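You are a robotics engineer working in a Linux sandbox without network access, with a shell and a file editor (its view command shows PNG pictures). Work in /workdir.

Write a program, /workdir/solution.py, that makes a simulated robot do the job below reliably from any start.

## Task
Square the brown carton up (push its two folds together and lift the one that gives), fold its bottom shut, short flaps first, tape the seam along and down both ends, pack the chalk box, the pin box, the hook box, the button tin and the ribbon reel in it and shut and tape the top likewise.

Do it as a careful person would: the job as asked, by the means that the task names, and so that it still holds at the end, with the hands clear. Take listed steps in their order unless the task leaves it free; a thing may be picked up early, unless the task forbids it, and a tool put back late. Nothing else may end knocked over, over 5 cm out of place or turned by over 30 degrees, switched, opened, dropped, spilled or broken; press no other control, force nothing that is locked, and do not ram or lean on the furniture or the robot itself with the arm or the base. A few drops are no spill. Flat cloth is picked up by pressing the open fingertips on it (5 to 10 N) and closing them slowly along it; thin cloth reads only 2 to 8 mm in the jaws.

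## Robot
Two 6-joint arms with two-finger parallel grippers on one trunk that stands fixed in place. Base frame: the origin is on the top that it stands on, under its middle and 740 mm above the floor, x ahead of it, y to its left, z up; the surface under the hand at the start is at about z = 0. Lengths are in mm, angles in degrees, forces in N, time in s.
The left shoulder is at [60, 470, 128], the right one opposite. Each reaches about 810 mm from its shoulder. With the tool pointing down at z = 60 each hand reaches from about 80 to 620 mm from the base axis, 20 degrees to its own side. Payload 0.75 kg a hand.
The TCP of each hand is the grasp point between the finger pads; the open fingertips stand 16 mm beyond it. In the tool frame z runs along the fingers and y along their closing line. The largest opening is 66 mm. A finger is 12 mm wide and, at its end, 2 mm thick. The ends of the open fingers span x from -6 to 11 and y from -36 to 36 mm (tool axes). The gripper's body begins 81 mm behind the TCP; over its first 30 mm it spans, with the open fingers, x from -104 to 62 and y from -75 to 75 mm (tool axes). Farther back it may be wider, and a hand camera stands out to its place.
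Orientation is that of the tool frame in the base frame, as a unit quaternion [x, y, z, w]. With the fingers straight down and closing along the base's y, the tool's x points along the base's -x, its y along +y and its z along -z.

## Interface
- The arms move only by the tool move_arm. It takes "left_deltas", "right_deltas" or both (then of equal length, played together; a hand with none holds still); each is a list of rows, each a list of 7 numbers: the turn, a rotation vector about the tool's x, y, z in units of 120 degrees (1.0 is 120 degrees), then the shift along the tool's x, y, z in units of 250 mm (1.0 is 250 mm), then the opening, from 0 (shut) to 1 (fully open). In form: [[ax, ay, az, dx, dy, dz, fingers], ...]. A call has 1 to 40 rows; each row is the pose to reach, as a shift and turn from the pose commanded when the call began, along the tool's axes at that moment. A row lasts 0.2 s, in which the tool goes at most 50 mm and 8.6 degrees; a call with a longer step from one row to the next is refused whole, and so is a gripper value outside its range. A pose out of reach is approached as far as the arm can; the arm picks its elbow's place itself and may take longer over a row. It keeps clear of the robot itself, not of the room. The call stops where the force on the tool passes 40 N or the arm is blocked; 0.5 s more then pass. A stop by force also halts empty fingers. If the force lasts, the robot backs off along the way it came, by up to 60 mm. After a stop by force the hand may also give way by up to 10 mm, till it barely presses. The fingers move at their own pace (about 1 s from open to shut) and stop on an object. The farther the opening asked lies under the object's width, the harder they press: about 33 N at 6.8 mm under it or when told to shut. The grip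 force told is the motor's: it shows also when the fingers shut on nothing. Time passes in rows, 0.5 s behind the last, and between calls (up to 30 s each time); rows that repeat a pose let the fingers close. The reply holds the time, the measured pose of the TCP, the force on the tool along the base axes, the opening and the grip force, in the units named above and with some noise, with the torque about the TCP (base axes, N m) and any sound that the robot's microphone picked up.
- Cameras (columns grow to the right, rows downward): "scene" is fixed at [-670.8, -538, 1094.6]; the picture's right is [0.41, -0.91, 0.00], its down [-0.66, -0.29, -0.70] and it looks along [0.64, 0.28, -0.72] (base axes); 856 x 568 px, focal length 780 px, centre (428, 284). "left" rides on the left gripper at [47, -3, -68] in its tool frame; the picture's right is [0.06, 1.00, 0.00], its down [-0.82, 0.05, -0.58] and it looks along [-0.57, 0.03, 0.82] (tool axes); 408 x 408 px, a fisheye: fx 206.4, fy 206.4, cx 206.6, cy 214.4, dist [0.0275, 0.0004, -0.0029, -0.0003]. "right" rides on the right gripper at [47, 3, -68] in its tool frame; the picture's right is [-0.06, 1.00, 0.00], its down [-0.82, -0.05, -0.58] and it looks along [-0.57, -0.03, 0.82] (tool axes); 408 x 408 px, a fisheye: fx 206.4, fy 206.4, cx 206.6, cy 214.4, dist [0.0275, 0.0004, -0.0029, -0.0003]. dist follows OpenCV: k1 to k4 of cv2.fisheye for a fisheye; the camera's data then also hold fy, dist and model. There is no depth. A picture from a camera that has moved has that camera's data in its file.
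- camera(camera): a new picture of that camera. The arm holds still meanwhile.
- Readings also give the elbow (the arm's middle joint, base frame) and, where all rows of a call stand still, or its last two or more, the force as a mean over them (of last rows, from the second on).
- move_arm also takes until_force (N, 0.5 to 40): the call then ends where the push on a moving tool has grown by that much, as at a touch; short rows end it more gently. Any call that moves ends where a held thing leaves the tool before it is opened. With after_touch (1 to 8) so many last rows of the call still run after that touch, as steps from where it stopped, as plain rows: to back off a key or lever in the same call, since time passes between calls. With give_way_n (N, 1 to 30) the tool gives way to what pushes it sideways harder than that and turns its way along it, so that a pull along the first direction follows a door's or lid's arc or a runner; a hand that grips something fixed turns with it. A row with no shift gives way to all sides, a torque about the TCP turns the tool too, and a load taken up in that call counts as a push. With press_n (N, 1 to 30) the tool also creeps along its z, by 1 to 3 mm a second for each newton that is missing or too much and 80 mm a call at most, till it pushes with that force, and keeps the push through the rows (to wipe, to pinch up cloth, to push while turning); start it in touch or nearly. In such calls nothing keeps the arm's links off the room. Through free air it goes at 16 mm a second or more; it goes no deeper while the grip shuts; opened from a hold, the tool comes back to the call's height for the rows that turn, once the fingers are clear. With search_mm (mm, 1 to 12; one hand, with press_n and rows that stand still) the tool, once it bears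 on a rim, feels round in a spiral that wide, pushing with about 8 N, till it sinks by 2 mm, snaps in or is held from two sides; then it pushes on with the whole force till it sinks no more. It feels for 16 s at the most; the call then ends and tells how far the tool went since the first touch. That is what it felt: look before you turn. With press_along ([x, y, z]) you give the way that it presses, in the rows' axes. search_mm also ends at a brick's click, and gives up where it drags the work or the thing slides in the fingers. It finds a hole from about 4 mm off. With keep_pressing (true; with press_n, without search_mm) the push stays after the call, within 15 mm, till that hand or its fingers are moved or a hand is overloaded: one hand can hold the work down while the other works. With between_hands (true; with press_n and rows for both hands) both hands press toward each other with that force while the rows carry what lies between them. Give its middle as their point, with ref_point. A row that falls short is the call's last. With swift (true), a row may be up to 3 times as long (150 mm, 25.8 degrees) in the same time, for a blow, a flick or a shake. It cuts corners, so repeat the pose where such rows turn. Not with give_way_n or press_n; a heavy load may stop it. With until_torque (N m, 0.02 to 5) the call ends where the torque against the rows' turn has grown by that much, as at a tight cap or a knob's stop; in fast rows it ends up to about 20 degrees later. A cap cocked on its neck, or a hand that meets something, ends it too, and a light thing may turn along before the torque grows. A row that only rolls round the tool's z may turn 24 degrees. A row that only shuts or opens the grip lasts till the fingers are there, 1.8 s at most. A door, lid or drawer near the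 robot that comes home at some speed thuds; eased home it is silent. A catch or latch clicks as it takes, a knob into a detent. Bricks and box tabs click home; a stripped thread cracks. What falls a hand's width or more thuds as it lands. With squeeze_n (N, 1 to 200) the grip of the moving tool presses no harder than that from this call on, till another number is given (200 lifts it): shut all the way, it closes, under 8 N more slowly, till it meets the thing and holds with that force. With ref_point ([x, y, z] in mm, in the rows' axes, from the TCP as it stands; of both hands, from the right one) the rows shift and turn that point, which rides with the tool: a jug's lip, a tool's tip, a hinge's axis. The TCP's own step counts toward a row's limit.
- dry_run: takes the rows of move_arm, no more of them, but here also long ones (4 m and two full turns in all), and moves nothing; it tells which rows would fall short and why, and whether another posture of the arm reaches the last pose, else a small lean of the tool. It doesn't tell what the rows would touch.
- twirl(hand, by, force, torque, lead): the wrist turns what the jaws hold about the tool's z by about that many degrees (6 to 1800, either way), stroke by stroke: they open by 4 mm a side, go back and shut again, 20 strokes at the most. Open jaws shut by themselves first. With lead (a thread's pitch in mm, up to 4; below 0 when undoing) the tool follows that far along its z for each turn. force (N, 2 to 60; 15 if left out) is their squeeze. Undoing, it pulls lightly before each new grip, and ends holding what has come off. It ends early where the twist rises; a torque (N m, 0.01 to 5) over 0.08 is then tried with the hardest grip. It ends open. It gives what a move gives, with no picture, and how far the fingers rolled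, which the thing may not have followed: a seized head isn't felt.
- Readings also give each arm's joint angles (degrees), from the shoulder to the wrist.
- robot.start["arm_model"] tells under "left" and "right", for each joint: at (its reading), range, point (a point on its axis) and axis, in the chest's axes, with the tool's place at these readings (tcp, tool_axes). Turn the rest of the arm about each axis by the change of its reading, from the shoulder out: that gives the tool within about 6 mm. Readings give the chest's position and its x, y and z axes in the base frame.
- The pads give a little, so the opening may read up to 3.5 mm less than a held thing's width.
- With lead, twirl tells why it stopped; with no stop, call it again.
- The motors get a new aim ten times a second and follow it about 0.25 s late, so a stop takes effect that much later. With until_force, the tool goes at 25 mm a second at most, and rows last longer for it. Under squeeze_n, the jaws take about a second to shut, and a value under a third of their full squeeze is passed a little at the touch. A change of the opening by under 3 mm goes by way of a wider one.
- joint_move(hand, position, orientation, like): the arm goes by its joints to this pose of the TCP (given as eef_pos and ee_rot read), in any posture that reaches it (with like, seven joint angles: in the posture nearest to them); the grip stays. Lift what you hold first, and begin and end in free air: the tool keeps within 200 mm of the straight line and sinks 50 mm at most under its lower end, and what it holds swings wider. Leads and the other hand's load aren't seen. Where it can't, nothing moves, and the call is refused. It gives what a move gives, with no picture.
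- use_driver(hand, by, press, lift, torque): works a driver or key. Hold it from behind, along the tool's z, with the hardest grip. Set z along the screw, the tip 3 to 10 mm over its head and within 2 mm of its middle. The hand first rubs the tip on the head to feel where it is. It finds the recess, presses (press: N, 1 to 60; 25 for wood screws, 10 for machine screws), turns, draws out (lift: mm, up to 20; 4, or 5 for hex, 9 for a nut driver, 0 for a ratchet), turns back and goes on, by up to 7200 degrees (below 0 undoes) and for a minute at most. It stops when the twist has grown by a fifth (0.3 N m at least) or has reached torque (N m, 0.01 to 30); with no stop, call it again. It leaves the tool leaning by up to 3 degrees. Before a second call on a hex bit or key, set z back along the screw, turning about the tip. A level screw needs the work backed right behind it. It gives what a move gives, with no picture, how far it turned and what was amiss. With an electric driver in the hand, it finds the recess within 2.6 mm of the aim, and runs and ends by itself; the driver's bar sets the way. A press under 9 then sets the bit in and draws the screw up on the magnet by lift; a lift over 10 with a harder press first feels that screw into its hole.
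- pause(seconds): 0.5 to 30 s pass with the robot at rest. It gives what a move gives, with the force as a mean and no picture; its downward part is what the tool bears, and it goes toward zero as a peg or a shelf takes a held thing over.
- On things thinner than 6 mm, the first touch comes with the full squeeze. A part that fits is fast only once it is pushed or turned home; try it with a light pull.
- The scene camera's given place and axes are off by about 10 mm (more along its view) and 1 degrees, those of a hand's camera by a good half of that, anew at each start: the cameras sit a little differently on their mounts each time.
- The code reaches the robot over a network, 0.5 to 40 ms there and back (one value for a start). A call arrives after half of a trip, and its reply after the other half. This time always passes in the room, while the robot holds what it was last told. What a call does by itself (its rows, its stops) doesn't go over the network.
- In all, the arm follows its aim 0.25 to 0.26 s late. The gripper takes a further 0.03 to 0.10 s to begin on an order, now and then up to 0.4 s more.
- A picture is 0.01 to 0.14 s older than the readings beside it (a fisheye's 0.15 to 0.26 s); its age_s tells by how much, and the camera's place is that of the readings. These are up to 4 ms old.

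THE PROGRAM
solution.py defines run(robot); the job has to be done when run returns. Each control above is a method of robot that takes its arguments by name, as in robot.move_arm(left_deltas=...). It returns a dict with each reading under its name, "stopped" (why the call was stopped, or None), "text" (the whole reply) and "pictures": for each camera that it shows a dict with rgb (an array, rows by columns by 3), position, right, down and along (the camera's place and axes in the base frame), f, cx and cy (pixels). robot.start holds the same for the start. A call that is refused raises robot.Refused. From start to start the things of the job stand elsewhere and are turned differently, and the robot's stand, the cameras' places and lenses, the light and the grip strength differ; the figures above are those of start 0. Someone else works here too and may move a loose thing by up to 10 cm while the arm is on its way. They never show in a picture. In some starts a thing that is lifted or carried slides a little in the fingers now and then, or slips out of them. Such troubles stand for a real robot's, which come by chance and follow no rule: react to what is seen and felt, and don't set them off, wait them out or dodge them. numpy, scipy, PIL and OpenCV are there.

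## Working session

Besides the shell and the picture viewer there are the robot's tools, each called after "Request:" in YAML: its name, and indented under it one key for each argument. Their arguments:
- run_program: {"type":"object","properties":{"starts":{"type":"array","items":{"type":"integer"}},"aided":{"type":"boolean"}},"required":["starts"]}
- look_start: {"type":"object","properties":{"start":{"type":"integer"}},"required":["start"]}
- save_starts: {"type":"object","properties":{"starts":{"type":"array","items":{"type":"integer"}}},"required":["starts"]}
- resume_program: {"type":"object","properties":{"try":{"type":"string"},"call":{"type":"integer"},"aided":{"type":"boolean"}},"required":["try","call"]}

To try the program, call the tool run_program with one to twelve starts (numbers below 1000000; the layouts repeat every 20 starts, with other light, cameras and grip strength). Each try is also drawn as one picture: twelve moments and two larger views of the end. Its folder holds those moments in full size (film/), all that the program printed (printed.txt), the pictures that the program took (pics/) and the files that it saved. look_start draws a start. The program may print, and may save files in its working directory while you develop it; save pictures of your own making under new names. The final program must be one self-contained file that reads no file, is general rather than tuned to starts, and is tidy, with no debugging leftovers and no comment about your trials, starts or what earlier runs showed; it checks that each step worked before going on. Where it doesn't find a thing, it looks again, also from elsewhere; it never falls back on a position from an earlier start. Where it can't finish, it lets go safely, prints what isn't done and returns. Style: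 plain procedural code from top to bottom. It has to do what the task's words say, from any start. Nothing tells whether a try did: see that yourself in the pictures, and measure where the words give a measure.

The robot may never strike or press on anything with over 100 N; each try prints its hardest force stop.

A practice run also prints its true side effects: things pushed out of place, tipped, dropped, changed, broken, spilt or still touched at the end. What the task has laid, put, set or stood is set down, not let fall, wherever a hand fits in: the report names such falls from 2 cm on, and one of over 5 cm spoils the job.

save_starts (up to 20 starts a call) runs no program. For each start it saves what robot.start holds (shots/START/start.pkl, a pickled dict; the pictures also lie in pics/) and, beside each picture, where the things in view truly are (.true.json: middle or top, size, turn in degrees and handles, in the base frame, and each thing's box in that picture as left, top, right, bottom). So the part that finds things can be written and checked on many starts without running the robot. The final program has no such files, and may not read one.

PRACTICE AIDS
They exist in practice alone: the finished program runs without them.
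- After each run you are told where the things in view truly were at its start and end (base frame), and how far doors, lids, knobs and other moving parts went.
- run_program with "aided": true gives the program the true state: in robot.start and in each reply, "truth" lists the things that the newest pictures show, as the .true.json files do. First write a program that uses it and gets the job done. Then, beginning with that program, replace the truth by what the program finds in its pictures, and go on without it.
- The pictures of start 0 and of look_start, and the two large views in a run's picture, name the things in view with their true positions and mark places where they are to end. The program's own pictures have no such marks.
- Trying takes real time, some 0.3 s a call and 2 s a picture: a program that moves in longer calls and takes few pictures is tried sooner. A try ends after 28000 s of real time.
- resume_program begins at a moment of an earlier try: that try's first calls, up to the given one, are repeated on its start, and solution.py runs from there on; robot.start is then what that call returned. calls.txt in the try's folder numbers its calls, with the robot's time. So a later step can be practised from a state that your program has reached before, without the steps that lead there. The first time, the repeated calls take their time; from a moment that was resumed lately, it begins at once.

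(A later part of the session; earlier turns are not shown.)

```bash
cd /workdir && sed -n 400,800p src/p3.py
```

```text
# a fingertip on its way round a long flap: distance from the seam, height over the crease, slant of the hand
LONG_FLAP_ARC = [(168, -5, 15), (148, 2, 18), (135, 22, 22), (112, 42, 27), (88, 54, 30), (64, 54, 33), (44, 42, 35),
                 (35, 24, 35), (33, 10, 35), (33, -2, 35)]


def fold_long_flaps(box, middle):
    """One after the other. The right hand stays astride the edge, a finger on its flap and one backing the wall."""
    def at(side, across, height, slant):
        a, out = box.R[:, 0], box.R[:, 1] * side
        tip = local(box, 0, across * side, middle + LONG_CREASE + height)
        if side > 0:
            return tips_at(tip, slanted(-out, slant, out))
        R = turn(Z, -15) @ slanted(-out, slant + 10, -a)
        return tips_at(tip - R[:, 1] * 34, R)

    for hand, side in ((RIGHT, -1), (LEFT, 1)):
        if width_of(hand) < 12:
            let_go_of_flap(hand)
        rig.opening[hand] = FULL_OPENING
        swing(**{hand: at(side, 175, 110, 15)})
        move(**{hand: at(side, *LONG_FLAP_ARC[0])})
        settle(hand)
        move(**{hand: [at(side, *step) for step in LONG_FLAP_ARC]}, mm=8, deg=3, hold=1)
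        press_down(hand, 14 if hand == RIGHT else 6)
    wait(5)
    move(left=[at(1, *step) for step in LONG_FLAP_ARC[-2:-6:-1] + [(88, 80, 34)]], mm=15)


def hold_long_flaps(box, middle):
    """The left hand takes over both flaps, one finger on each, at the near end."""
    a, b = box.R[:, 0], box.R[:, 1]
    back, across = b * sin(25) - a * cos(25), a * sin(25) + b * cos(25)

    def at(angle, rise=0):
        tip = (local(box, -61, 75, middle + LONG_CREASE + rise) - across * 26
               + 52 * (Z * cos(angle) - b * sin(angle)) + 8 * (b * cos(angle) + Z * sin(angle)))
        return tips_at(tip, slanted(-back, 30, back))

    rig.opening[LEFT] = 50
    swing(left=at(10, 45))
    move(left=at(25, 20))
    settle(LEFT)
    move(left=[at(45), at(70), at(90), at(90, -20)], mm=8, hold=1)
    away = shifted(rig.aim[RIGHT], Z * 50 - b * 50)
    move(right=[away, shifted(away, Z * 60 - b * 80)])


def shut_flaps(middle, flaps):
    """Folds those that are still open, the short ones first. Returns the carton, with the left hand holding it shut."""
    box, flaps = see_carton(WORK, middle, flaps)
    if min(flaps[2:]) < 82 and max(flaps[:2]) > -15:
        spread_long_flaps(box, middle, 85)
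        box, flaps = see_carton(box, middle, (-33, -33, *flaps[2:]))
    if min(flaps[2:]) < 82:
        fold_short_flaps(box, middle)
        box, flaps = see_carton(box, middle, (*flaps[:2], 92, 92))
    if min(flaps[2:]) < 82:
        raise Trouble('a short flap has sprung back')
    if max(flaps[:2]) < 0:
        box = bring_to_work(box, middle, flaps)
    elif max(apart(box, WORK)[0] / 4, apart(box, WORK)[1]) > 5:
        box = slide_carton(box, middle, [WORK])
    fold_long_flaps(box, middle)
    box, flaps = see_carton(box, middle, (50, 88, 92, 92), [LEFT])
    if flaps[0] < 30 or flaps[1] < 70:
        raise Trouble('a long flap has not gone down')
    hold_long_flaps(box, middle)
    box, flaps = see_carton(box, middle, SHUT, [RIGHT])
    if min(flaps) < 70:
        raise Trouble('a long flap has slipped from the hand')
    return box


# ---------------------------------------------------------------- the tape gun

def in_reach(hand, poses):
    return 'fall short' not in rig.robot.dry_run(**{hand + '_deltas': rows_for(hand, poses)})['text']


def take_gun(box, middle):
    """Brings it to the carton and returns its pose in the tool's frame. A gun too near the arm's base is first slid outwards."""
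    gun = see_gun(placed(50, -680, 0), sure=False)
    for slides_left in (2, 1, 0):
        grasp = gun_grasp(gun)
        swing(right=shifted(grasp, Z * 130))
        if not slides_left or in_reach(RIGHT, [shifted(grasp, Y * 5)]):
            break
        goal = shifted(gun, -Y * 18)
        spot = HUB + Z * 54
        slide(RIGHT, spot, towards_shoulder(RIGHT, gun, spot), [gun, goal], 50, 14)
        gun = see_gun(goal)
    rig.opening[RIGHT] = 58
    move(right=shifted(grasp, Z * 40))
    settle(RIGHT)
    move(right=grasp, hold=1)
    settle(RIGHT)
    take_hold(RIGHT, 'tape gun', 23, 200)
    rig.taken[RIGHT] = rig.gun_home = rig.gun_home or rig.taken[RIGHT]
    nudge(RIGHT, Z * 150, mm=15)
    held = see_grip()
    nudge(RIGHT, Z * 120)
    swing(right=gun_at(box, middle, held, *BESIDE_CARTON))
    return see_grip(held)


def gun_at(box, middle, held, place, lean):
    """The tool pose that puts the roller at a place on the lid, with the gun leaning towards the robot."""
    a, b = box.R[:, 0], box.R[:, 1]
    roller = Pose(local(box, *place) + Z * (middle + LID), turn(b, -lean) @ np.column_stack([-Z, a, -b]))
    return chained(roller, inverse(Pose(local(held, *ROLLER), held.R)))


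# The roller's aim: along the seam, over the lid, and the gun's lean. The aim lies inside the carton, and the arm's give
# turns that into the pressure that makes the tape stick. At the far end the stretched arm sags by about 20 mm.
BESIDE_CARTON = (0, -235, 150), 30
UP_FAR_END = [(134, -28, 12), (105, -26, 6), (86, -21, 5), (86, -9, 7), (88, 3, 11), (92, 15, 20), (98, 27, 28)]
FAR_HALF = [(86, 30, 22), (80, 14, 16), (76, -2, 12), (45, -10, 10), (10, -12, 10)]
NEAR_HALF = [(-40, -15, 20), (-80, -15, 36), (-100, -12, 50), (-112, -6, 57), (-128, 0, 58), (-144, 2, 58), (-140, -20, 58)]
ONTO_NEAR_END = [(-124, -18, 58), (-110, -11, 58), (-98, -4, 58)]


def steady_from_side(box, middle):
    """The left hand leaves the seam to the gun, and presses on the left flap instead."""
    a, b = box.R[:, 0], box.R[:, 1]
    back = b * cos(30) + a * sin(30)
    hold = tips_at(local(box, -20, 58, middle + LID + 3), slanted(-back, 48, back))
    lifted = Pose(pose_of(LEFT).p + Z * 35, rig.aim[LEFT].R)
    rig.opening[LEFT] = 30
    move(left=[lifted, shifted(lifted, b * 90), shifted(hold, Z * 40), shifted(hold, Z * 15)])
    settle(LEFT)
    move(left=shifted(hold, -Z * 22), mm=8, hold=1)


def tape_seam(box, middle, held):
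    """Up the far end, along the seam and down the near end, where setting the gun upright cuts the tape."""
    a, b = box.R[:, 0], box.R[:, 1]
    trim = np.zeros(3)

    def at(along, height, lean):
        return gun_at(box, middle, held, trim + [along, 0, height], lean)

    def roller():
        return (local(chained(pose_of(RIGHT), held), *ROLLER) - local(box, z=middle + LID)) @ box.R

    def roll(*steps):
        for step in steps:
            trim[1] = np.clip(trim[1] - 0.4 * roller()[1], -15, 15)
            move(right=at(*step), mm=6, deg=2.5, hold=1)

    def roll_till(reached, first, change):
        for step in first + np.outer(range(8), change):
            roll(step)
            if reached():
                return step
        raise Trouble('the tape gun does not do its work')

    press_down(LEFT, 16)
    move(right=[at(150, 40, 28), at(156, -5, 22), at(148, -28, 16)], hold=2)
    held = see_grip(held)
    trim[2] = np.clip(-48 - roller()[2], -10, 15)
    roll(*UP_FAR_END)
    roll_till(lambda: roller()[0] < 108 and roller()[2] > 5, (96, 37, 28), (0, 5, 0))
    trim[2] = 0
    roll(*FAR_HALF)
    steady_from_side(box, middle)
    held = see_grip(held)
    roll(*NEAR_HALF)
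    held = see_grip(held)
    trim[2] = np.clip(-22 - roller()[2], -15, 15) * 0.8
    roll(*ONTO_NEAR_END)
    low = roll_till(lambda: roller()[2] < -46, (-88, 0, 58), (0, -8, 0))
    rig.heard.clear()
    roll_till(lambda: 'snap' in rig.heard, low + (0, 3, -4), (0, 0, -4))
    nudge(RIGHT, -a * 55 - b * 15, mm=10)
    nudge(RIGHT, Z * 90 - b * 70, mm=15)
    lifted = shifted(rig.aim[LEFT], Z * 50)
    move(left=[lifted, shifted(lifted, Z * 50 + X * 80 + Y * 40)])
    swing(right=gun_at(box, middle, held, *BESIDE_CARTON))


def shut_and_tape(middle, flaps):
    box = retried(shut_flaps, middle, flaps)
    tape_seam(box, middle, retried(take_gun, box, middle, hands=[RIGHT]))
    put_back(RIGHT)
    box, flaps = see_carton(box, middle, SHUT)
    if min(flaps) < 70:
        raise Trouble('the tape does not hold the flaps')
    end_views(box, middle)
    return box


# ---------------------------------------------------------------- turning over and sliding

def turn_over(box):
    """Pinches the long walls between one left and two right fingertips and rolls the carton about that line."""
    def both(angle, height, share, gap):
        place = between(box, shifted(WORK, -12 * X), share)
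        a, b = place.R[:, 0], place.R[:, 1]
        centre = local(place, 0, -22 * sin(angle), height)
        pivot = pointing(-b - Z * tan(35) - a * tan(25), -Z) @ turn(Z, 240)
        up, pitch = turn(b, -angle) @ (Z * cos(15) - a * sin(15)), 32 * cos(angle)
        roller = pointing(b * cos(pitch) - up * sin(pitch), up)
        return tips_at(centre + b * (82 + gap), pivot), tips_at(centre - b * (82 + gap), roller)

    def go(*stages, **options):
        left, right = zip(*[both(*stage) for stage in stages])
        move(left=list(left), right=list(right), **options)

    rig.opening.update(left=0, right=FULL_OPENING)
    swing(*[shifted(pose, Z * 60) for pose in both(0, 130, 0, 22)])
    go((0, 100, 0, 25), (0, 100, 0, 15))
    settle(LEFT, RIGHT)
    go((0, 100, 0, -8), mm=5, hold=1)
    go(*[(angle, height, share, -8) for angle, height, share in (
        (0, 135, 0), (15, 165, 0.2), (45, 180, 0.4), (90, 190, 0.6), (135, 190, 0.8), (165, 135, 1), (180, 98, 1))], mm=15, deg=6)
    go((180, 68, 1, -8), mm=6, hold=1)
    go((180, 72, 1, 20), mm=8)
    go((180, 190, 1, 30))


def turn_upright(box):
    for _ in range(3):
        tried(turn_over, box)
        if tried(see_carton, WORK, UPRIGHT, UP):
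            return
        box, _ = see_carton(WORK, BOTTOM_UP, SHUT)
    raise Trouble('the carton does not turn over')


OFF_BOARD_PLACE = [placed(180, -25, 15), placed(177, -35, -15), placed(155, -140, -15), placed(165, -255, -5)]


def slide_carton(box, middle, way):
    """Slides it between both hands, which bear on its long walls."""
    def both(place, gap, rise=7):
        b, height = place.R[:, 1], middle + rise
        return (tips_at(local(place, 0, HALF_WIDTH + 5 + gap, height), slanted(-b, np.interp(place.p[1], [-140, -35], [62, 25]), b)),
                tips_at(local(place, 0, -HALF_WIDTH - 7 - gap, height), slanted(b, 15, -b)))

    def go(*stages, **options):
        left, right = zip(*[both(*stage) for stage in stages])
        move(left=list(left), right=list(right), **options)

    rig.opening.update(left=FULL_OPENING, right=FULL_OPENING)
    swing(*both(box, 15, 82))
    go((box, 15))
    settle(LEFT, RIGHT)
    go((box, -4), mm=5)
    go(*[(place, -4) for place in way], mm=12, deg=3, hold=1)
    go((way[-1], 6, 12), (way[-1], 6, 112), mm=15)
    return way[-1]


# ---------------------------------------------------------------- packing

OUT_OF_THE_WAY = Pose(np.array([230., -400., 280.]), DOWN)  # for the right hand


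def grasp_room(name, grasp, items, box):
    """The least clearance of a grasp: from the arm's limits and base, the other items and the carton's flaps."""
    half = ITEMS[name].width / 2 + 18
    fingers = grasp.p + np.array([[x, y, 0] for x in (-10, 10) for y in (-half, half)]) @ grasp.R.T
    room = [2 * joint_room(LEFT, shifted(grasp, Z * rise)) for rise in (0, 45)]
    room += [base_room(LEFT, grasp) + 12, flap_room(grasp, box) + 4]
    room += [gap_to(other, item, fingers).min() + 8 for other, item in items.items() if other != name]
    return min(room)


def item_grasp(item, bracket_side, lean):
    out = turn(Z, bracket_side)[:, 0]
    return Pose(item.p + Z * 24 - out * 8 * sin(lean), slanted(out, lean, -out))


def best_grasp(name, items, box):
    """Returns the clearance, the compass direction of the hand's bracket and the lean."""
    item = items[name]
    sides = range(0, 360, 20) if ITEMS[name].round else (yaw_of(item), yaw_of(item) + 180)
    return max((min(grasp_room(name, item_grasp(item, side, lean), items, box), 22 - abs(lean - 22) / 10), side, lean)
               for side in sides for lean in (16, 22, 28))


def pick(name, item, side, lean):
    size = ITEMS[name]
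    rig.opening[LEFT] = min(FULL_OPENING, size.width + 18)
    grasp = item_grasp(item, side, lean)
    swing(left=Pose(np.array([245., 185., 200.]), grasp.R))
    move(left=shifted(grasp, Z * 45), hold=1)
    settle(LEFT)
    seen = fit_item([look(LEFT)], name, item, 20).pose
    if not size.round:
        side += wrapped(yaw_of(seen) - yaw_of(item), 180)
    grasp = item_grasp(seen, side, lean)
    move(left=shifted(grasp, Z * 30), hold=1)
    settle(LEFT)
    touch(LEFT, -Z, 50)
    rig.aim[LEFT] = Pose(pose_of(LEFT).p, grasp.R)
    nudge(LEFT, Z * 3)
    height = pose_of(LEFT).p[2] - item.p[2]
    take_hold(LEFT, name, size.width, 20)
    nudge(LEFT, Z * 45, mm=15)
    move(left=Pose(np.array([245., 185., 205.]), grasp.R))
    return height


def place(name, box, floor, hang, lean):
    """Boxes are stacked right of the middle and round things left of it, clear of where the short flaps swing."""
    size = ITEMS[name]
    across = 33 if size.round else -31
    side = yaw_of(box) + (90 - 25 if size.round else -90)
    out = turn(Z, side)[:, 0]
    goal = Pose(local(box, 0, across, floor + hang) - out * 8 * sin(lean), slanted(out, lean, -out))
    above = Pose(local(box, 0, across * 0.6, 205), slanted(out, 5, -out))
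    swing(left=above)
    move(left=Pose(local(box, 0, across * 0.7, 130), slanted(out, 10, -out)), hold=1)
    settle(LEFT)
    move(left=shifted(goal, Z * 22), mm=12, hold=1)
    settle(LEFT)
    touch(LEFT, -Z, 22 + floor + 10)
    rig.aim[LEFT] = Pose(pose_of(LEFT).p, goal.R)
    nudge(LEFT, Z)
    set_jaws(LEFT, min(FULL_OPENING, size.width + 14))
    del rig.taken[LEFT]
    move(left=[shifted(rig.aim[LEFT], Z * 50 - out * 8), above], mm=20)


def pack_item(name, others, bench):
    """The bench remembers the board, the carton, how high each stack in it is, and what has been picked up."""
    size, box = ITEMS[name], bench.box
    taken = outline(box, -HALF_LENGTH, HALF_LENGTH, HALF_WIDTH + 10)

    def worth(place, items):
        room = min(25, board_room(place, items, taken))
        return room if room < 3 else min(room + 10, best_grasp(name, items, box)[0])

    if name in bench.picked and lies_in(box, name):
        return
    bench.board, items = slide_board(*see_goods(bench.board, [name] + others), worth, 8, STATIONS, box)
    items[name] = see_item(name, items[name], bench.board)
    _, side, lean = best_grasp(name, items, box)
    hang = pick(name, items[name], side, lean)
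    bench.picked.add(name)
    bench.box, _ = see_carton(box, UPRIGHT, (-50, -50, -5, -5), [RIGHT])
    swing(right=OUT_OF_THE_WAY)
    place(name, bench.box, bench.floors[size.round], hang, lean)
    if not lies_in(bench.box, name):
        raise Trouble(f'the {name} is not in the carton')
    bench.floors[size.round] += size.height


def open_wide():
    """Spreads the upright carton's long flaps till the hand fits between them."""
    box, flaps = see_carton(WORK, UPRIGHT, UP)
    if max(flaps[:2]) > -38:
        spread_long_flaps(box, UPRIGHT, 110)
        box, flaps = see_carton(box, UPRIGHT, (-50, -50, 0, 0))
    if max(flaps[:2]) > -38:
        raise Trouble('a long flap is in the way')
    return box


def pack(board):
    """Returns where the board then lies."""
    bench = SimpleNamespace(box=retried(open_wide), board=board, floors={True: 6., False: 6.}, picked=set())
    swing(right=OUT_OF_THE_WAY)
    for count, name in enumerate(ITEMS):
        retried(pack_item, name, list(ITEMS)[count + 1:], bench)
    return bench.board


# ---------------------------------------------------------------- the job

def do_job(undone):
    calibrate()
    home, items = see_goods(placed(240, 100, 0), ITEMS, sure=False)
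    board = clear_board(home, items)
    stand_up(*square_up())
    undone.pop(0)
    box = retried(shut_and_tape, BOTTOM_UP, UP)
    undone.pop(0)
    turn_upright(box)
    board = pack(board)
    undone.pop(0)
    box = retried(shut_and_tape, UPRIGHT, (-50, -50, 0, 0))
    undone.pop(0)
    slide_carton(box, UPRIGHT, OFF_BOARD_PLACE)
    return_board(home, board)
    undone.pop(0)


def run(robot):
    connect(robot)
    undone = ['squaring the carton up', 'shutting and taping its bottom', 'packing it', 'shutting and taping its top',
              'sliding the board back to its place']
    try:
        do_job(undone)
    except (Trouble, robot.Refused) as trouble:
        print(f'Stopped: {trouble}. Not done: {", ".join(undone)}.')
        tried(withdraw, hands=[])
```

```bash
cd /workdir && cat dev/w.py dev/mk.sh dev/l.sh dev/ev.py dev/v.py
```

```text
# ================================================================ DEV WRAPPER
import pickle, traceback
DEV = SimpleNamespace(label=[], calls=[], pics=[], truth={}, seen={}, n=0, log=open('log.txt', 'w'), scene=1, fits=[], fix=0)
_STD=('time_s','left_eef','left_ee_','left_con','left_ft','left_wid','left_grip','left_joint','left_elb','right_eef','right_ee_','right_con','right_ft','right_wid','right_grip','right_joint','right_elb','chest','left_mean','right_mean','stops so far','stopped in','left joints','right joints')
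MP={'brown carton':('centre',(0,0,-77)),'brown carton back wall':('centre',(0,0,77)),'brown carton left wall':('centre',(-112,0,0)),'brown carton right wall':('centre',(112,0,0))}
for _e,_s in (('top',1),('bottom',-1)):
    for _n,_p in (('front',(0,45.5,-77)),('back',(0,45.5,77)),('left',(-112,41.5,0)),('right',(112,41.5,0))): MP[f'brown carton {_n} {_e} flap']=('pivot',(_p[0],_p[1]*_s,_p[2]))
def _I(v): return ','.join(str(int(round(x))) for x in v)
def cpose(T):
    A=[];B=[]
    for n,(k,p) in MP.items():
        if n in T and k in T[n]: A.append(p); B.append(T[n][k])
    A=np.array(A,float);B=np.array(B,float); R=Rotation.align_vectors(B-B.mean(0),A-A.mean(0))[0].as_matrix()
    return B.mean(0)-R@A.mean(0),R
def cstate(T):
    s=' '.join(f"{n[13]}{n.split()[-2][0].upper() if 'flap' in n else 'W'}={t['now']:.0f}" for n,t in sorted(T.items()) if 'now' in t and n[13:] not in('back wall','right wall') and abs(t['now'])>3 or n=='brown carton left wall')
    w=T.get('brown carton left wall',{}).get('now',0)
    try:
        if abs(w-90)<12:
            c,R=cpose(T); s=f"c {_I(c)} yaw {wrapped(heading(R[:,0]),180):.0f} v {_I(R[:,1]*100)} "+s
        elif 'brown carton inside' in T:
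            t=T['brown carton inside']; s=f"in {_I(t['top'])} yaw {t['yaw']} "+s
    except Exception: pass
    return s
def say(*a):
    s=' '.join(str(x) for x in a); DEV.log.write('>> '+s+'\n')
import builtins
def print(*a): say('PRINT',DEV.n,*a); DEV.log.flush()
class Spy:
    def __init__(s, robot): s.r=robot; s.start=robot.start; s.Refused=robot.Refused
    def __getattr__(s, name):
        fn=getattr(s.r,name)
        def w(**k):
            r=fn(**k); DEV.n+=1; T={t['name']:t for t in r.get('truth',[])}; lab='/'.join(DEV.label)
            if name=='dry_run': DEV.log.write(f"{DEV.n} {lab} dry {r['text'][:200]}\n"); return r
            DEV.truth=T
            if name=='camera':
                DEV.seen.update(T); DEV.pics.append(dict(n=DEV.n,label=lab,cam=k['camera'],pic=r['pictures'][k['camera']],truth=T,read={a:b for a,b in rig.reading.items() if a not in('pictures','truth','text')}))
                DEV.log.write(f"{DEV.n} {lab} cam {k['camera']} {cstate(T)}\n")
                return r
            e=' // '.join(l for l in r['text'].split('\n') if not l.startswith(_STD))
            hs=''
            for h in (LEFT,RIGHT):
                if h+'_deltas' in k or name=='pause':
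                    p=bent(h,Pose(np.array(r[h+'_eef_pos']),Rotation.from_quat(r[h+'_ee_rot']).as_matrix()),rig.error[h][:6]).p; hs+=f" {h[0]} {_I(p)} e {_I(p-rig.aim[h].p)} F {_I(r[h+'_contact_force'])} w{r[h+'_width']:.0f} |"
            if 'slide_board' in lab and 'trimmings board' in T: hs+=f" B {_I(T['trimmings board']['centre'][:2])} {T['trimmings board']['yaw']:.0f}"
            DEV.log.write(f"{DEV.n} {DEV.label[-1] if DEV.label else ''} t{r['time_s']:.0f}{hs} {cstate(T)} {'STOP '+r['stopped'][:60] if r['stopped'] else ''} {e[:160]}\n"); DEV.log.flush()
            if (r['stopped'] and 'until_force' not in k) or 'reach' in e or 'leant' in e or 'thud' in e: say(f'!{DEV.n}',lab,r['stopped'],e[:250])
            DEV.calls.append(dict(n=DEV.n,label=lab,aim={h:tuple(v) for h,v in rig.aim.items()},opening=dict(rig.opening),taken={h:tuple(v) for h,v in rig.taken.items()},home=rig.gun_home and tuple(rig.gun_home),read={a:b for a,b in r.items() if a!='pictures'}))
            return r
        return w
def scene(tag=''):
    """a scene picture, which also makes the truth list full"""
    if DEV.scene: DEV.label.append('scene'+tag); rig.robot.camera(camera='scene'); DEV.label.pop()
def tsleeve(T):
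    N=lambda n:T.get('brown carton '+n)
    w=N('left wall')['now'] if N('left wall') else 180-N('back wall')['now'] if N('back wall') else N('right wall')['now']
    if N('inside'): t=N('inside'); P=placed(*t['top'][:2],t['yaw']); return shifted(P,P.R[:,1]*40),w
    t=N('back wall'); P=placed(*t['centre'][:2],heading(t['axis'])+90)
    if P.R[1,0]>0: P=placed(*P.p[:2],yaw_of(P)+180)
    return shifted(P,-P.R[:,0]*150*cos(w)),w
def tcarton(T):
    c,R=cpose(T); P=alike(placed(c[0],c[1],heading(R[:,0])),WORK); end='bottom' if c[2]>90 else 'top'
    ang={}
    for n in('front','back','left','right'):
        t=T.get(f'brown carton {n} {end} flap'); loc=P.R.T@R@np.array(MP[f'brown carton {n} top flap'][1])*[1,1,0]
        key=('left' if loc[1]>0 else 'right') if n in('front','back') else ('far' if loc[0]>0 else 'near')
        ang[key]=t['now'] if t else np.nan
    return P,np.array([ang[k] for k in('left','right','far','near')])
def tthing(T,name):
    if name=='board': t=T['trimmings board']; return placed(*t['centre'][:2],t['yaw'])
    if name=='tape gun': t=T['red tape gun']; return placed(*t['handles'][0][:2],t['yaw'])
    t=T[name]; return shifted(placed(*t['centre'][:2],t['yaw']),Z*round(t['foot_top_z'][0]/12)*12)
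def gun_now(T,b):
    t=T['red tape gun']; H=np.array(t['handles'][0]); e=unit(np.array(t['centre'])-H); y=unit(np.cross(-b,e)); k=np.arctan2(17,94)
    Xg=e*np.cos(k)-y*np.sin(k); Yg=e*np.sin(k)+y*np.cos(k); return H+236*Xg-34*Yg,Xg
#ENDHELP
def seen_now(n):
    T=dict(DEV.truth)
    for e in DEV.pics[-n:]: T.update(e['truth'])
    return T
def note(*a): DEV.log.write('>> '+' '.join(str(x) for x in a)+'\n')
def _err(P,Q,rnd=False): return np.r_[(P.p-Q.p)[:2],0 if rnd else wrapped(yaw_of(P)-yaw_of(Q),180)]
_see=see
def see(name,take,fit,near,sure=True):
    n0=len(DEV.pics); DEV.fits.append(dict(name=name,n0=n0,near=tuple(near),sure=sure,label='/'.join(DEV.label)))
    try: f,views=_see(name,take,fit,near,sure)
    except Trouble:
        if not DEV.fix or not rig.robot.start.get('truth'): raise
        say('  NOT SEEN',name); f,views=Fit(Pose(near.p+X*999,near.R),np.zeros(5),0),take(near,0)
    DEV.fits[-1].update(n1=len(DEV.pics),nv=len(views),fit=(tuple(f.pose),f.values,f.match))
    try:
        T=seen_now(len(views)); tv=[]
        if name!='carton': P=tthing(T,name)
        elif 'see_sleeve' in DEV.label: P,w=tsleeve(T); tv=[w]
        else: P,ang=tcarton(T); tv=np.r_[T.get('brown carton left wall',{'now':90})['now']-90,ang]
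        e=_err(f.pose,P,name in ITEMS and ITEMS[name].round); bad=np.linalg.norm(e[:2])>(18 if name=='tape gun' else 11) or abs(e[2])>5
        (say if bad else note)(f"  {DEV.n} see {name} err {_I(e)} m{f.match:.2f} pics {len(DEV.pics)-n0} val {_I(f.values)} true {' '.join(f'{x:.0f}' for x in tv)}"+' BAD'*int(bad))
        if bad and DEV.fix: f=Fit(P if name=='tape gun' or 'see_sleeve' in DEV.label else alike(P,near),np.nan_to_num(tv),1)
    except Exception as x: note('  no truth',name,f'm{f.match:.2f}',repr(x))
    return f,views
_fit_item=fit_item
def fit_item(views,name,near,reach):
    f=_fit_item(views,name,near,reach)
    try:
        P=tthing(seen_now(len(views)),name); e=_err(f.pose,P,ITEMS[name].round); bad=(np.linalg.norm(e[:2])>9 or abs(e[2])>6)
        (say if bad and f.match>0.5 else note)(f"  {DEV.n} item {name} err {_I(e)} m{f.match:.2f}"+' BAD'*int(bad))
    except Exception: pass
    return f
_fit_grip=fit_grip
def fit_grip(view,tool):
    f=_fit_grip(view,tool)
    try:
        G=chained(tool,f.pose); t=seen_now(1)['red tape gun']
        note(f'  {DEV.n} grip m{f.match:.2f} val',_I(f.values),'roller',_I(local(f.pose,*ROLLER)),'err',_I(local(G,94,17,29)-t['centre']),'roller err',_I(local(G,*ROLLER)-gun_now(seen_now(1),-G.R[:,2])[0]))
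    except Exception as x: note('no grip truth',repr(x))
    return f
_see_carton=see_carton
def see_carton(*a):
    r=_see_carton(*a); note('  flaps',_I(r[1])); return r
_calibrate=calibrate
def calibrate():
    _calibrate(); note('cal',*[np.round(e,1).tolist() for e in rig.error.values()]); save_rig()
def save_rig(): pickle.dump(({h:tuple(m) for h,m in rig.mount.items()},rig.error),open('rig.pkl','wb'))
def resume(run,n):
    """state of the program after call n of an earlier run"""
    m,rig.error=pickle.load(open(f'/workdir/runs/{run}/rig.pkl','rb')); rig.mount={h:Pose(*v) for h,v in m.items()}; save_rig()
    c=[c for c in pickle.load(open(f'/workdir/runs/{run}/calls.pkl','rb')) if c['n']<=n][-1]
    rig.aim={h:Pose(*v) for h,v in c['aim'].items()}; rig.opening=c['opening']; DEV.n=n; rig.taken={h:Pose(*v) for h,v in c.get('taken',{}).items()}; rig.gun_home=c.get('home') and Pose(*c['home'])
_lies_in=lies_in
def lies_in(box,name):
    r=_lies_in(box,name); t=seen_now(1).get(name); q=None if t is None else (np.array(t['centre'])-box.p)@box.R
    true=q is not None and abs(q[0])<110 and abs(q[1])<75
    (note if r==true else say)(f'  {DEV.n} lies_in {name} {r} true {true}',None if q is None else _I(q),None if t is None else t.get('yaw'),t and t.get('foot_top_z'))
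    return true if DEV.fix and rig.robot.start.get('truth') else r
def _wrap(name,loud):
    fn=globals()[name]
    def w(*a,**k):
        DEV.label.append(name+(':'+a[0].split()[0] if a and isinstance(a[0],str) and a[0] in ITEMS else '')); n0=DEV.n
        try: r=fn(*a,**k)
        finally: lab=DEV.label.pop()
        if loud>1: scene(lab)
        if loud: note(f"{n0+1}-{DEV.n} {lab} t{rig.reading['time_s']:.0f}",cstate(DEV.truth))
        return r
    globals()[name]=w
for _n in 'calibrate drag slide see_goods see_sleeve see_carton see_gun see_grip see_item squeeze_folds lift_fold bring_sleeve slide_board take_gun put_back pick end_views withdraw lies_in'.split():
    if _n in globals(): _wrap(_n,0)
for _n in 'open_sleeve overbend push_past_pole stand_on_top fold_short_flaps spread_long_flaps bring_to_work fold_long_flaps hold_long_flaps tape_seam turn_over slide_carton place'.split():
    if _n in globals(): _wrap(_n,2)
_run=run
def run(robot):
    try:
        if 'trial' in globals():
            spy=Spy(robot); spy.start=dict(robot.start); spy.start['pictures']={**{h:dict(right=X,down=Y,along=Z,position=Z) for h in SHOULDER},**robot.start.get('pictures',{})}
            connect(spy); DEV.truth={t['name']:t for t in robot.start.get('truth',[])}; trial()
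        else: _run(Spy(robot))
    except BaseException: say('CRASH',traceback.format_exc()[-900:])
    finally:
        pickle.dump(DEV.pics,open('pics.pkl','wb')); pickle.dump(DEV.fits,open('fits.pkl','wb')); pickle.dump(DEV.calls,open('calls.pkl','wb')); DEV.log.close()
#!/bin/bash
# usage: dev/mk.sh [trial file]
cd /workdir; cat src/p1.py src/p2.py src/p3.py dev/w.py $1 > solution.py; python3 -m py_compile solution.py && echo built
#!/bin/bash
# l.sh run first last [width]
awk -v a=$2 -v b=$3 '($1>=a && $1<=b) || ($1==">>" && p){print} {if($1!=">>")p=($1>=a&&$1<=b)}' runs/$1/log.txt | sed 's/STOP stopped in row.*hand): the force on the tool/STOP/; s/ yaw / y/; s/\.0 / /g' | grep -v ' cam ' | cut -c1-${4:-170}
"""end views and lid views of runs -> /tmp/s.png ; one row per taping"""
import sys; sys.path.insert(0,'/workdir/dev')
from v import *
def flat(e,origin,du,dv,nu,nv,k=1.5):
    view=V(e); G=origin+du*((np.arange(nu*k)/k)-nu/2)[None,:,None]+dv*((np.arange(nv*k)/k)-nv/2)[:,None,None]
    return sample(e['pic']['rgb'][:,:,::-1].copy(),project(view,G),0)
rows=[]
for run in runs(sys.argv[1]):
    E=load(run)
    for i,e in enumerate(E):
        if 'end_views' in e['label'] and e['cam']=='left':
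            T=dict(E[i-1]['truth']); T.update(E[i-2]['truth']); T.update(e['truth']); P,_=tcarton(T); m=cpose(T)[0][2]; a,b=P.R[:,0],P.R[:,1]
            ims=[flat(e,local(P,114,0,m),b,-Z,120,110),flat(E[i-2],local(P,0,0,m+49),-a,b,240,110),flat(E[i-1],local(P,0,0,m+49),-a,b,240,110),flat(E[i+1],local(P,-114,0,m),-b,-Z,120,110)]
            im=np.hstack(ims); cv2.putText(im,run[9:]+(' B' if m>90 else ' T'),(3,160),0,0.5,(255,255,255),1); rows.append(im)
a,b=int(sys.argv[2]),int(sys.argv[3]); print(len(rows)); sheet(rows[a:b],1)
"""offline helpers for perception"""
import sys,pickle,glob,cv2,numpy as np,time,os
sys.path.insert(0,'/workdir/dev')
import chk
g=chk.load('src/p1.py','src/p2.py','src/p3.py'); globals().update(g)
w=open('/workdir/dev/w.py').read(); exec(w[w.index("MP={"):w.index("def cstate")]); exec(w[w.index("def tsleeve"):w.index("#ENDHELP")])
def load(run):
    """pictures of a run; sets rig.mount and rig.error"""
    E=pickle.load(open(f'/workdir/runs/{run}/pics.pkl','rb')); f=f'/workdir/runs/{run}/rig.pkl'
    if os.path.exists(f):
        m,rig.error=pickle.load(open(f,'rb')); rig.mount={h:Pose(*v) for h,v in m.items()}
    else:
        rig.error={h:np.zeros(12) for h in SHOULDER}; rig.mount={}
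        for e in E[:2]:
            h=e['cam']; rig.reading=e['read']; t=pose_of(h); c=camera_pose(e['pic']); rig.mount[h]=Pose(t.R.T@(c.p-t.p),t.R.T@c.R)
    return E
def V(e): return corrected(view_of(e['pic'],e['cam']),rig.error[e['cam']])
def draw(e,view,faces,im=None,col=(0,255,0),k=2):
    if im is None: im=cv2.resize(e['pic']['rgb'][:,:,::-1],None,fx=k,fy=k,interpolation=cv2.INTER_CUBIC)
    if len(faces):
        p,a,vis,sil=rims_from(view.p,faces)
        for u,s in zip(project(view,p[vis]),sil[vis]): cv2.circle(im,tuple(((u+0.5)*k).astype(int)),1,col if s else (255,0,255),-1)
    return im
def sheet(ims,cols,out='/tmp/s.png',crop=None):
    if crop: ims=[i[crop[0]:crop[1],crop[2]:crop[3]] for i in ims]
    ims=ims+[ims[0]*0]*(-len(ims)%cols); cv2.imwrite(out,np.vstack([np.hstack(ims[i:i+cols]) for i in range(0,len(ims),cols)]))
def I(v): return ' '.join(f'{x:5.1f}' for x in v)
def runs(pat): return sorted(f.split('/')[-2] for f in glob.glob(f'/workdir/runs/{pat}/pics.pkl'))
```

```bash
cd /workdir && export OMP_NUM_THREADS=1 && python3 dev/ev.py '067_*' 8 17 && cat dev/gun.py dev/sc.py dev/jump.py
```

```text
17
import sys; sys.path.insert(0,'/workdir/dev')
from v import *
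run=sys.argv[1]; load(run); C=pickle.load(open(f'/workdir/runs/{run}/calls.pkl','rb'))
for c in C:
    if not int(sys.argv[2])<=c['n']<=int(sys.argv[3]): continue
    T={t['name']:t for t in c['read'].get('truth',[])}
    if 'red tape gun' not in T: continue
    P,_=tcarton(T); m=cpose(T)[0][2]; a,b=P.R[:,0],P.R[:,1]; p,Xg=gun_now(T,b); rig.reading=c['read']
    q=P.R.T@(p-P.p)-Z*(m+LID); ty=pose_of(RIGHT).R[:,1]
    print(c['n'],'roller',I(q),'lean',I([np.degrees(np.arcsin(Xg@a)),np.degrees(np.arcsin(Xg@b))]),'hand lean',I([np.degrees(np.arcsin(-ty[2]))]),'w',c['read']['right_width'],'F',I(P.R.T@force_on(RIGHT)),[l for l in c['read']['text'].split('\n') if 'heard' in l])
import sys; sys.path.insert(0,'/workdir/dev')
from v import *
# sc.py run x y z half cols size first last
run=sys.argv[1]; p=np.array([float(x) for x in sys.argv[2:5]]); half=float(sys.argv[5]); cols=int(sys.argv[6]); size=int(sys.argv[7]); a,b=int(sys.argv[8]),int(sys.argv[9]); cams=sys.argv[10] if len(sys.argv)>10 else 'scene'
ims=[]
for e in load(run):
    if not a<=e['n']<=b or e['cam'] not in cams: continue
    im=e['pic']['rgb'][:,:,::-1]
    if e['cam']=='scene':
        c=camera_pose(e['pic']); q=(p-c.p)@c.R; u=np.array([e['pic']['cx'],e['pic']['cy']])+e['pic']['f']*q[:2]/q[2]; h=int(e['pic']['f']*half/q[2])
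    else:
        w=V(e); u=project(w,p); h=min(200,int(206*np.arctan(half/np.linalg.norm(p-w.p))))
    x,y=np.clip(u.astype(int),0,[im.shape[1],im.shape[0]]); im=cv2.copyMakeBorder(im,400,400,400,400,0)[y+400-h:y+400+h,x+400-h:x+400+h]
    im=cv2.resize(im,(size,size),interpolation=cv2.INTER_CUBIC); im=(255*(im/255.)**0.65).astype(np.uint8)
    cv2.putText(im,f"{e['n']} {e['cam'][0]} {e['label'][-14:]}",(4,16),0,0.5,(0,255,255),1); ims.append(im)
sheet(ims,cols)
import sys,glob,pickle,numpy as np
for d in sorted(glob.glob('/workdir/runs/'+sys.argv[1]+'*/calls.pkl')):
    try: C=pickle.load(open(d,'rb')); P=pickle.load(open(d.replace('calls','pics'),'rb'))
    except Exception as x: continue
    ev=sorted([(c['n'],c['label'],{t['name']:t for t in c['read'].get('truth',[])},c['read']) for c in C]+[(p['n'],p['label'],p['truth'],None) for p in P],key=lambda e:e[0])
    last={}; out=[]
    for n,lab,T,r in ev:
        for k,t in T.items():
            if k not in('red tape gun','trimmings board','chalk box','pin box','hook box','button tin','ribbon reel','brown carton inside','carton leaflet'): continue
            p=np.array(t.get('centre') or t.get('top'))
            if k in last and np.linalg.norm(p-last[k][0])>15:
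                skip=any(s in lab or s in last[k][2] for s in('drag','slide','pick','place','tape','put_gun','take_gun')) if 'carton' not in k else not('calib' in lab or 'slide_board' in lab or 'see_' in lab and 'see_' in last[k][2])
                if not skip: out.append(f"{k} {last[k][1]}->{n} {lab} {np.round(p-last[k][0])}")
            last[k]=(p,n,lab)
        if r and r['stopped'] and 'left the' in r['stopped']: out.append(f'{n} {lab} {r["stopped"]}')
    print(d.split('/')[3],len(C),out[:5])
```

View /tmp/s.png

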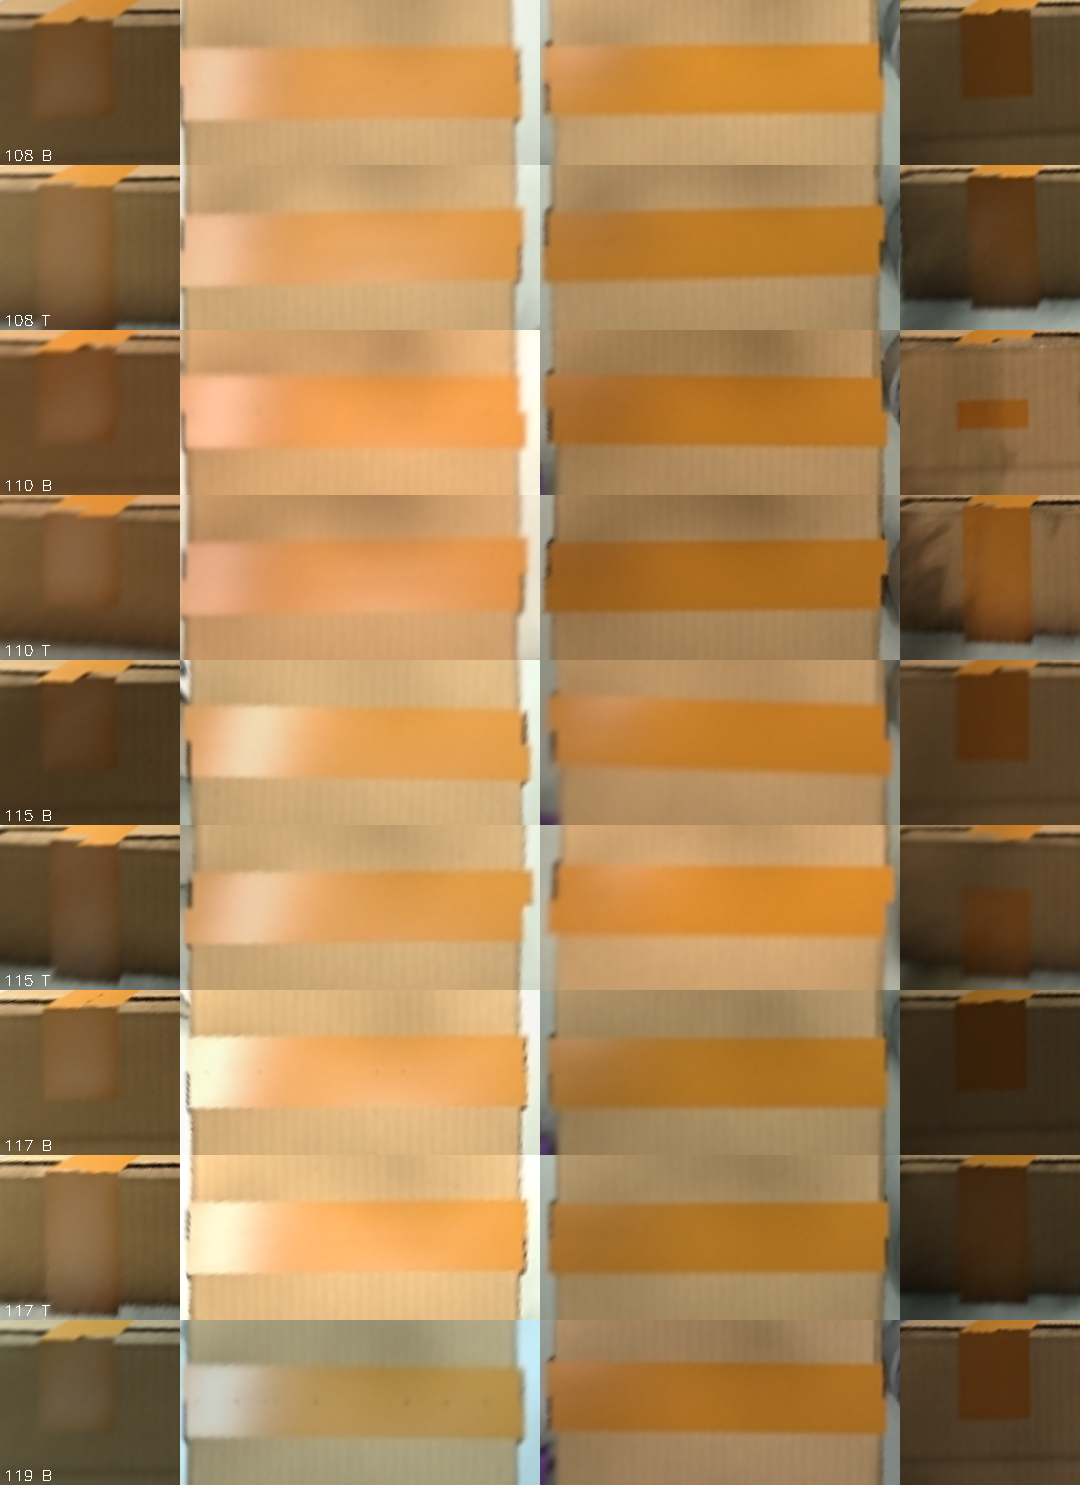

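```bash
cd /workdir && export OMP_NUM_THREADS=1 && for r in 107 110 115 101 108; do grep -h '>> .*tape_seam' runs/067_start$r/log.txt | cut -c1-60 | sed "s/^/$r /"; done
```

```text
107 >> 242-289 tape_seam t526 c 206,-18,122 yaw 16 v 0,0,-100 bB
107 >> 590-632 tape_seam t1203 c 201,-17,47 yaw 14 v 0,0,100 bT=
110 >> 268-310 tape_seam t550 in 199,-24,161 yaw -165.0 bB=90 fB
110 >> 626-668 tape_seam t1227 c 197,-20,47 yaw 14 v 0,0,100 bT=
115 >> 262-303 tape_seam t548 c 205,-17,122 yaw 16 v 0,0,-100 bB
115 >> 647-689 tape_seam t1298 c 205,-27,47 yaw 16 v 0,0,100 bT=
101 >> 321-367 tape_seam t645 c 198,-21,122 yaw 16 v 0,0,-100 bB
101 >> 735-777 tape_seam t1413 c 194,-26,47 yaw 15 v 0,0,100 bT=
108 >> 282-329 tape_seam t586 c 200,-22,122 yaw 15 v 0,0,-100 bB
108 >> 690-736 tape_seam t1376 c 196,-24,47 yaw 13 v 0,0,100 bT=
```

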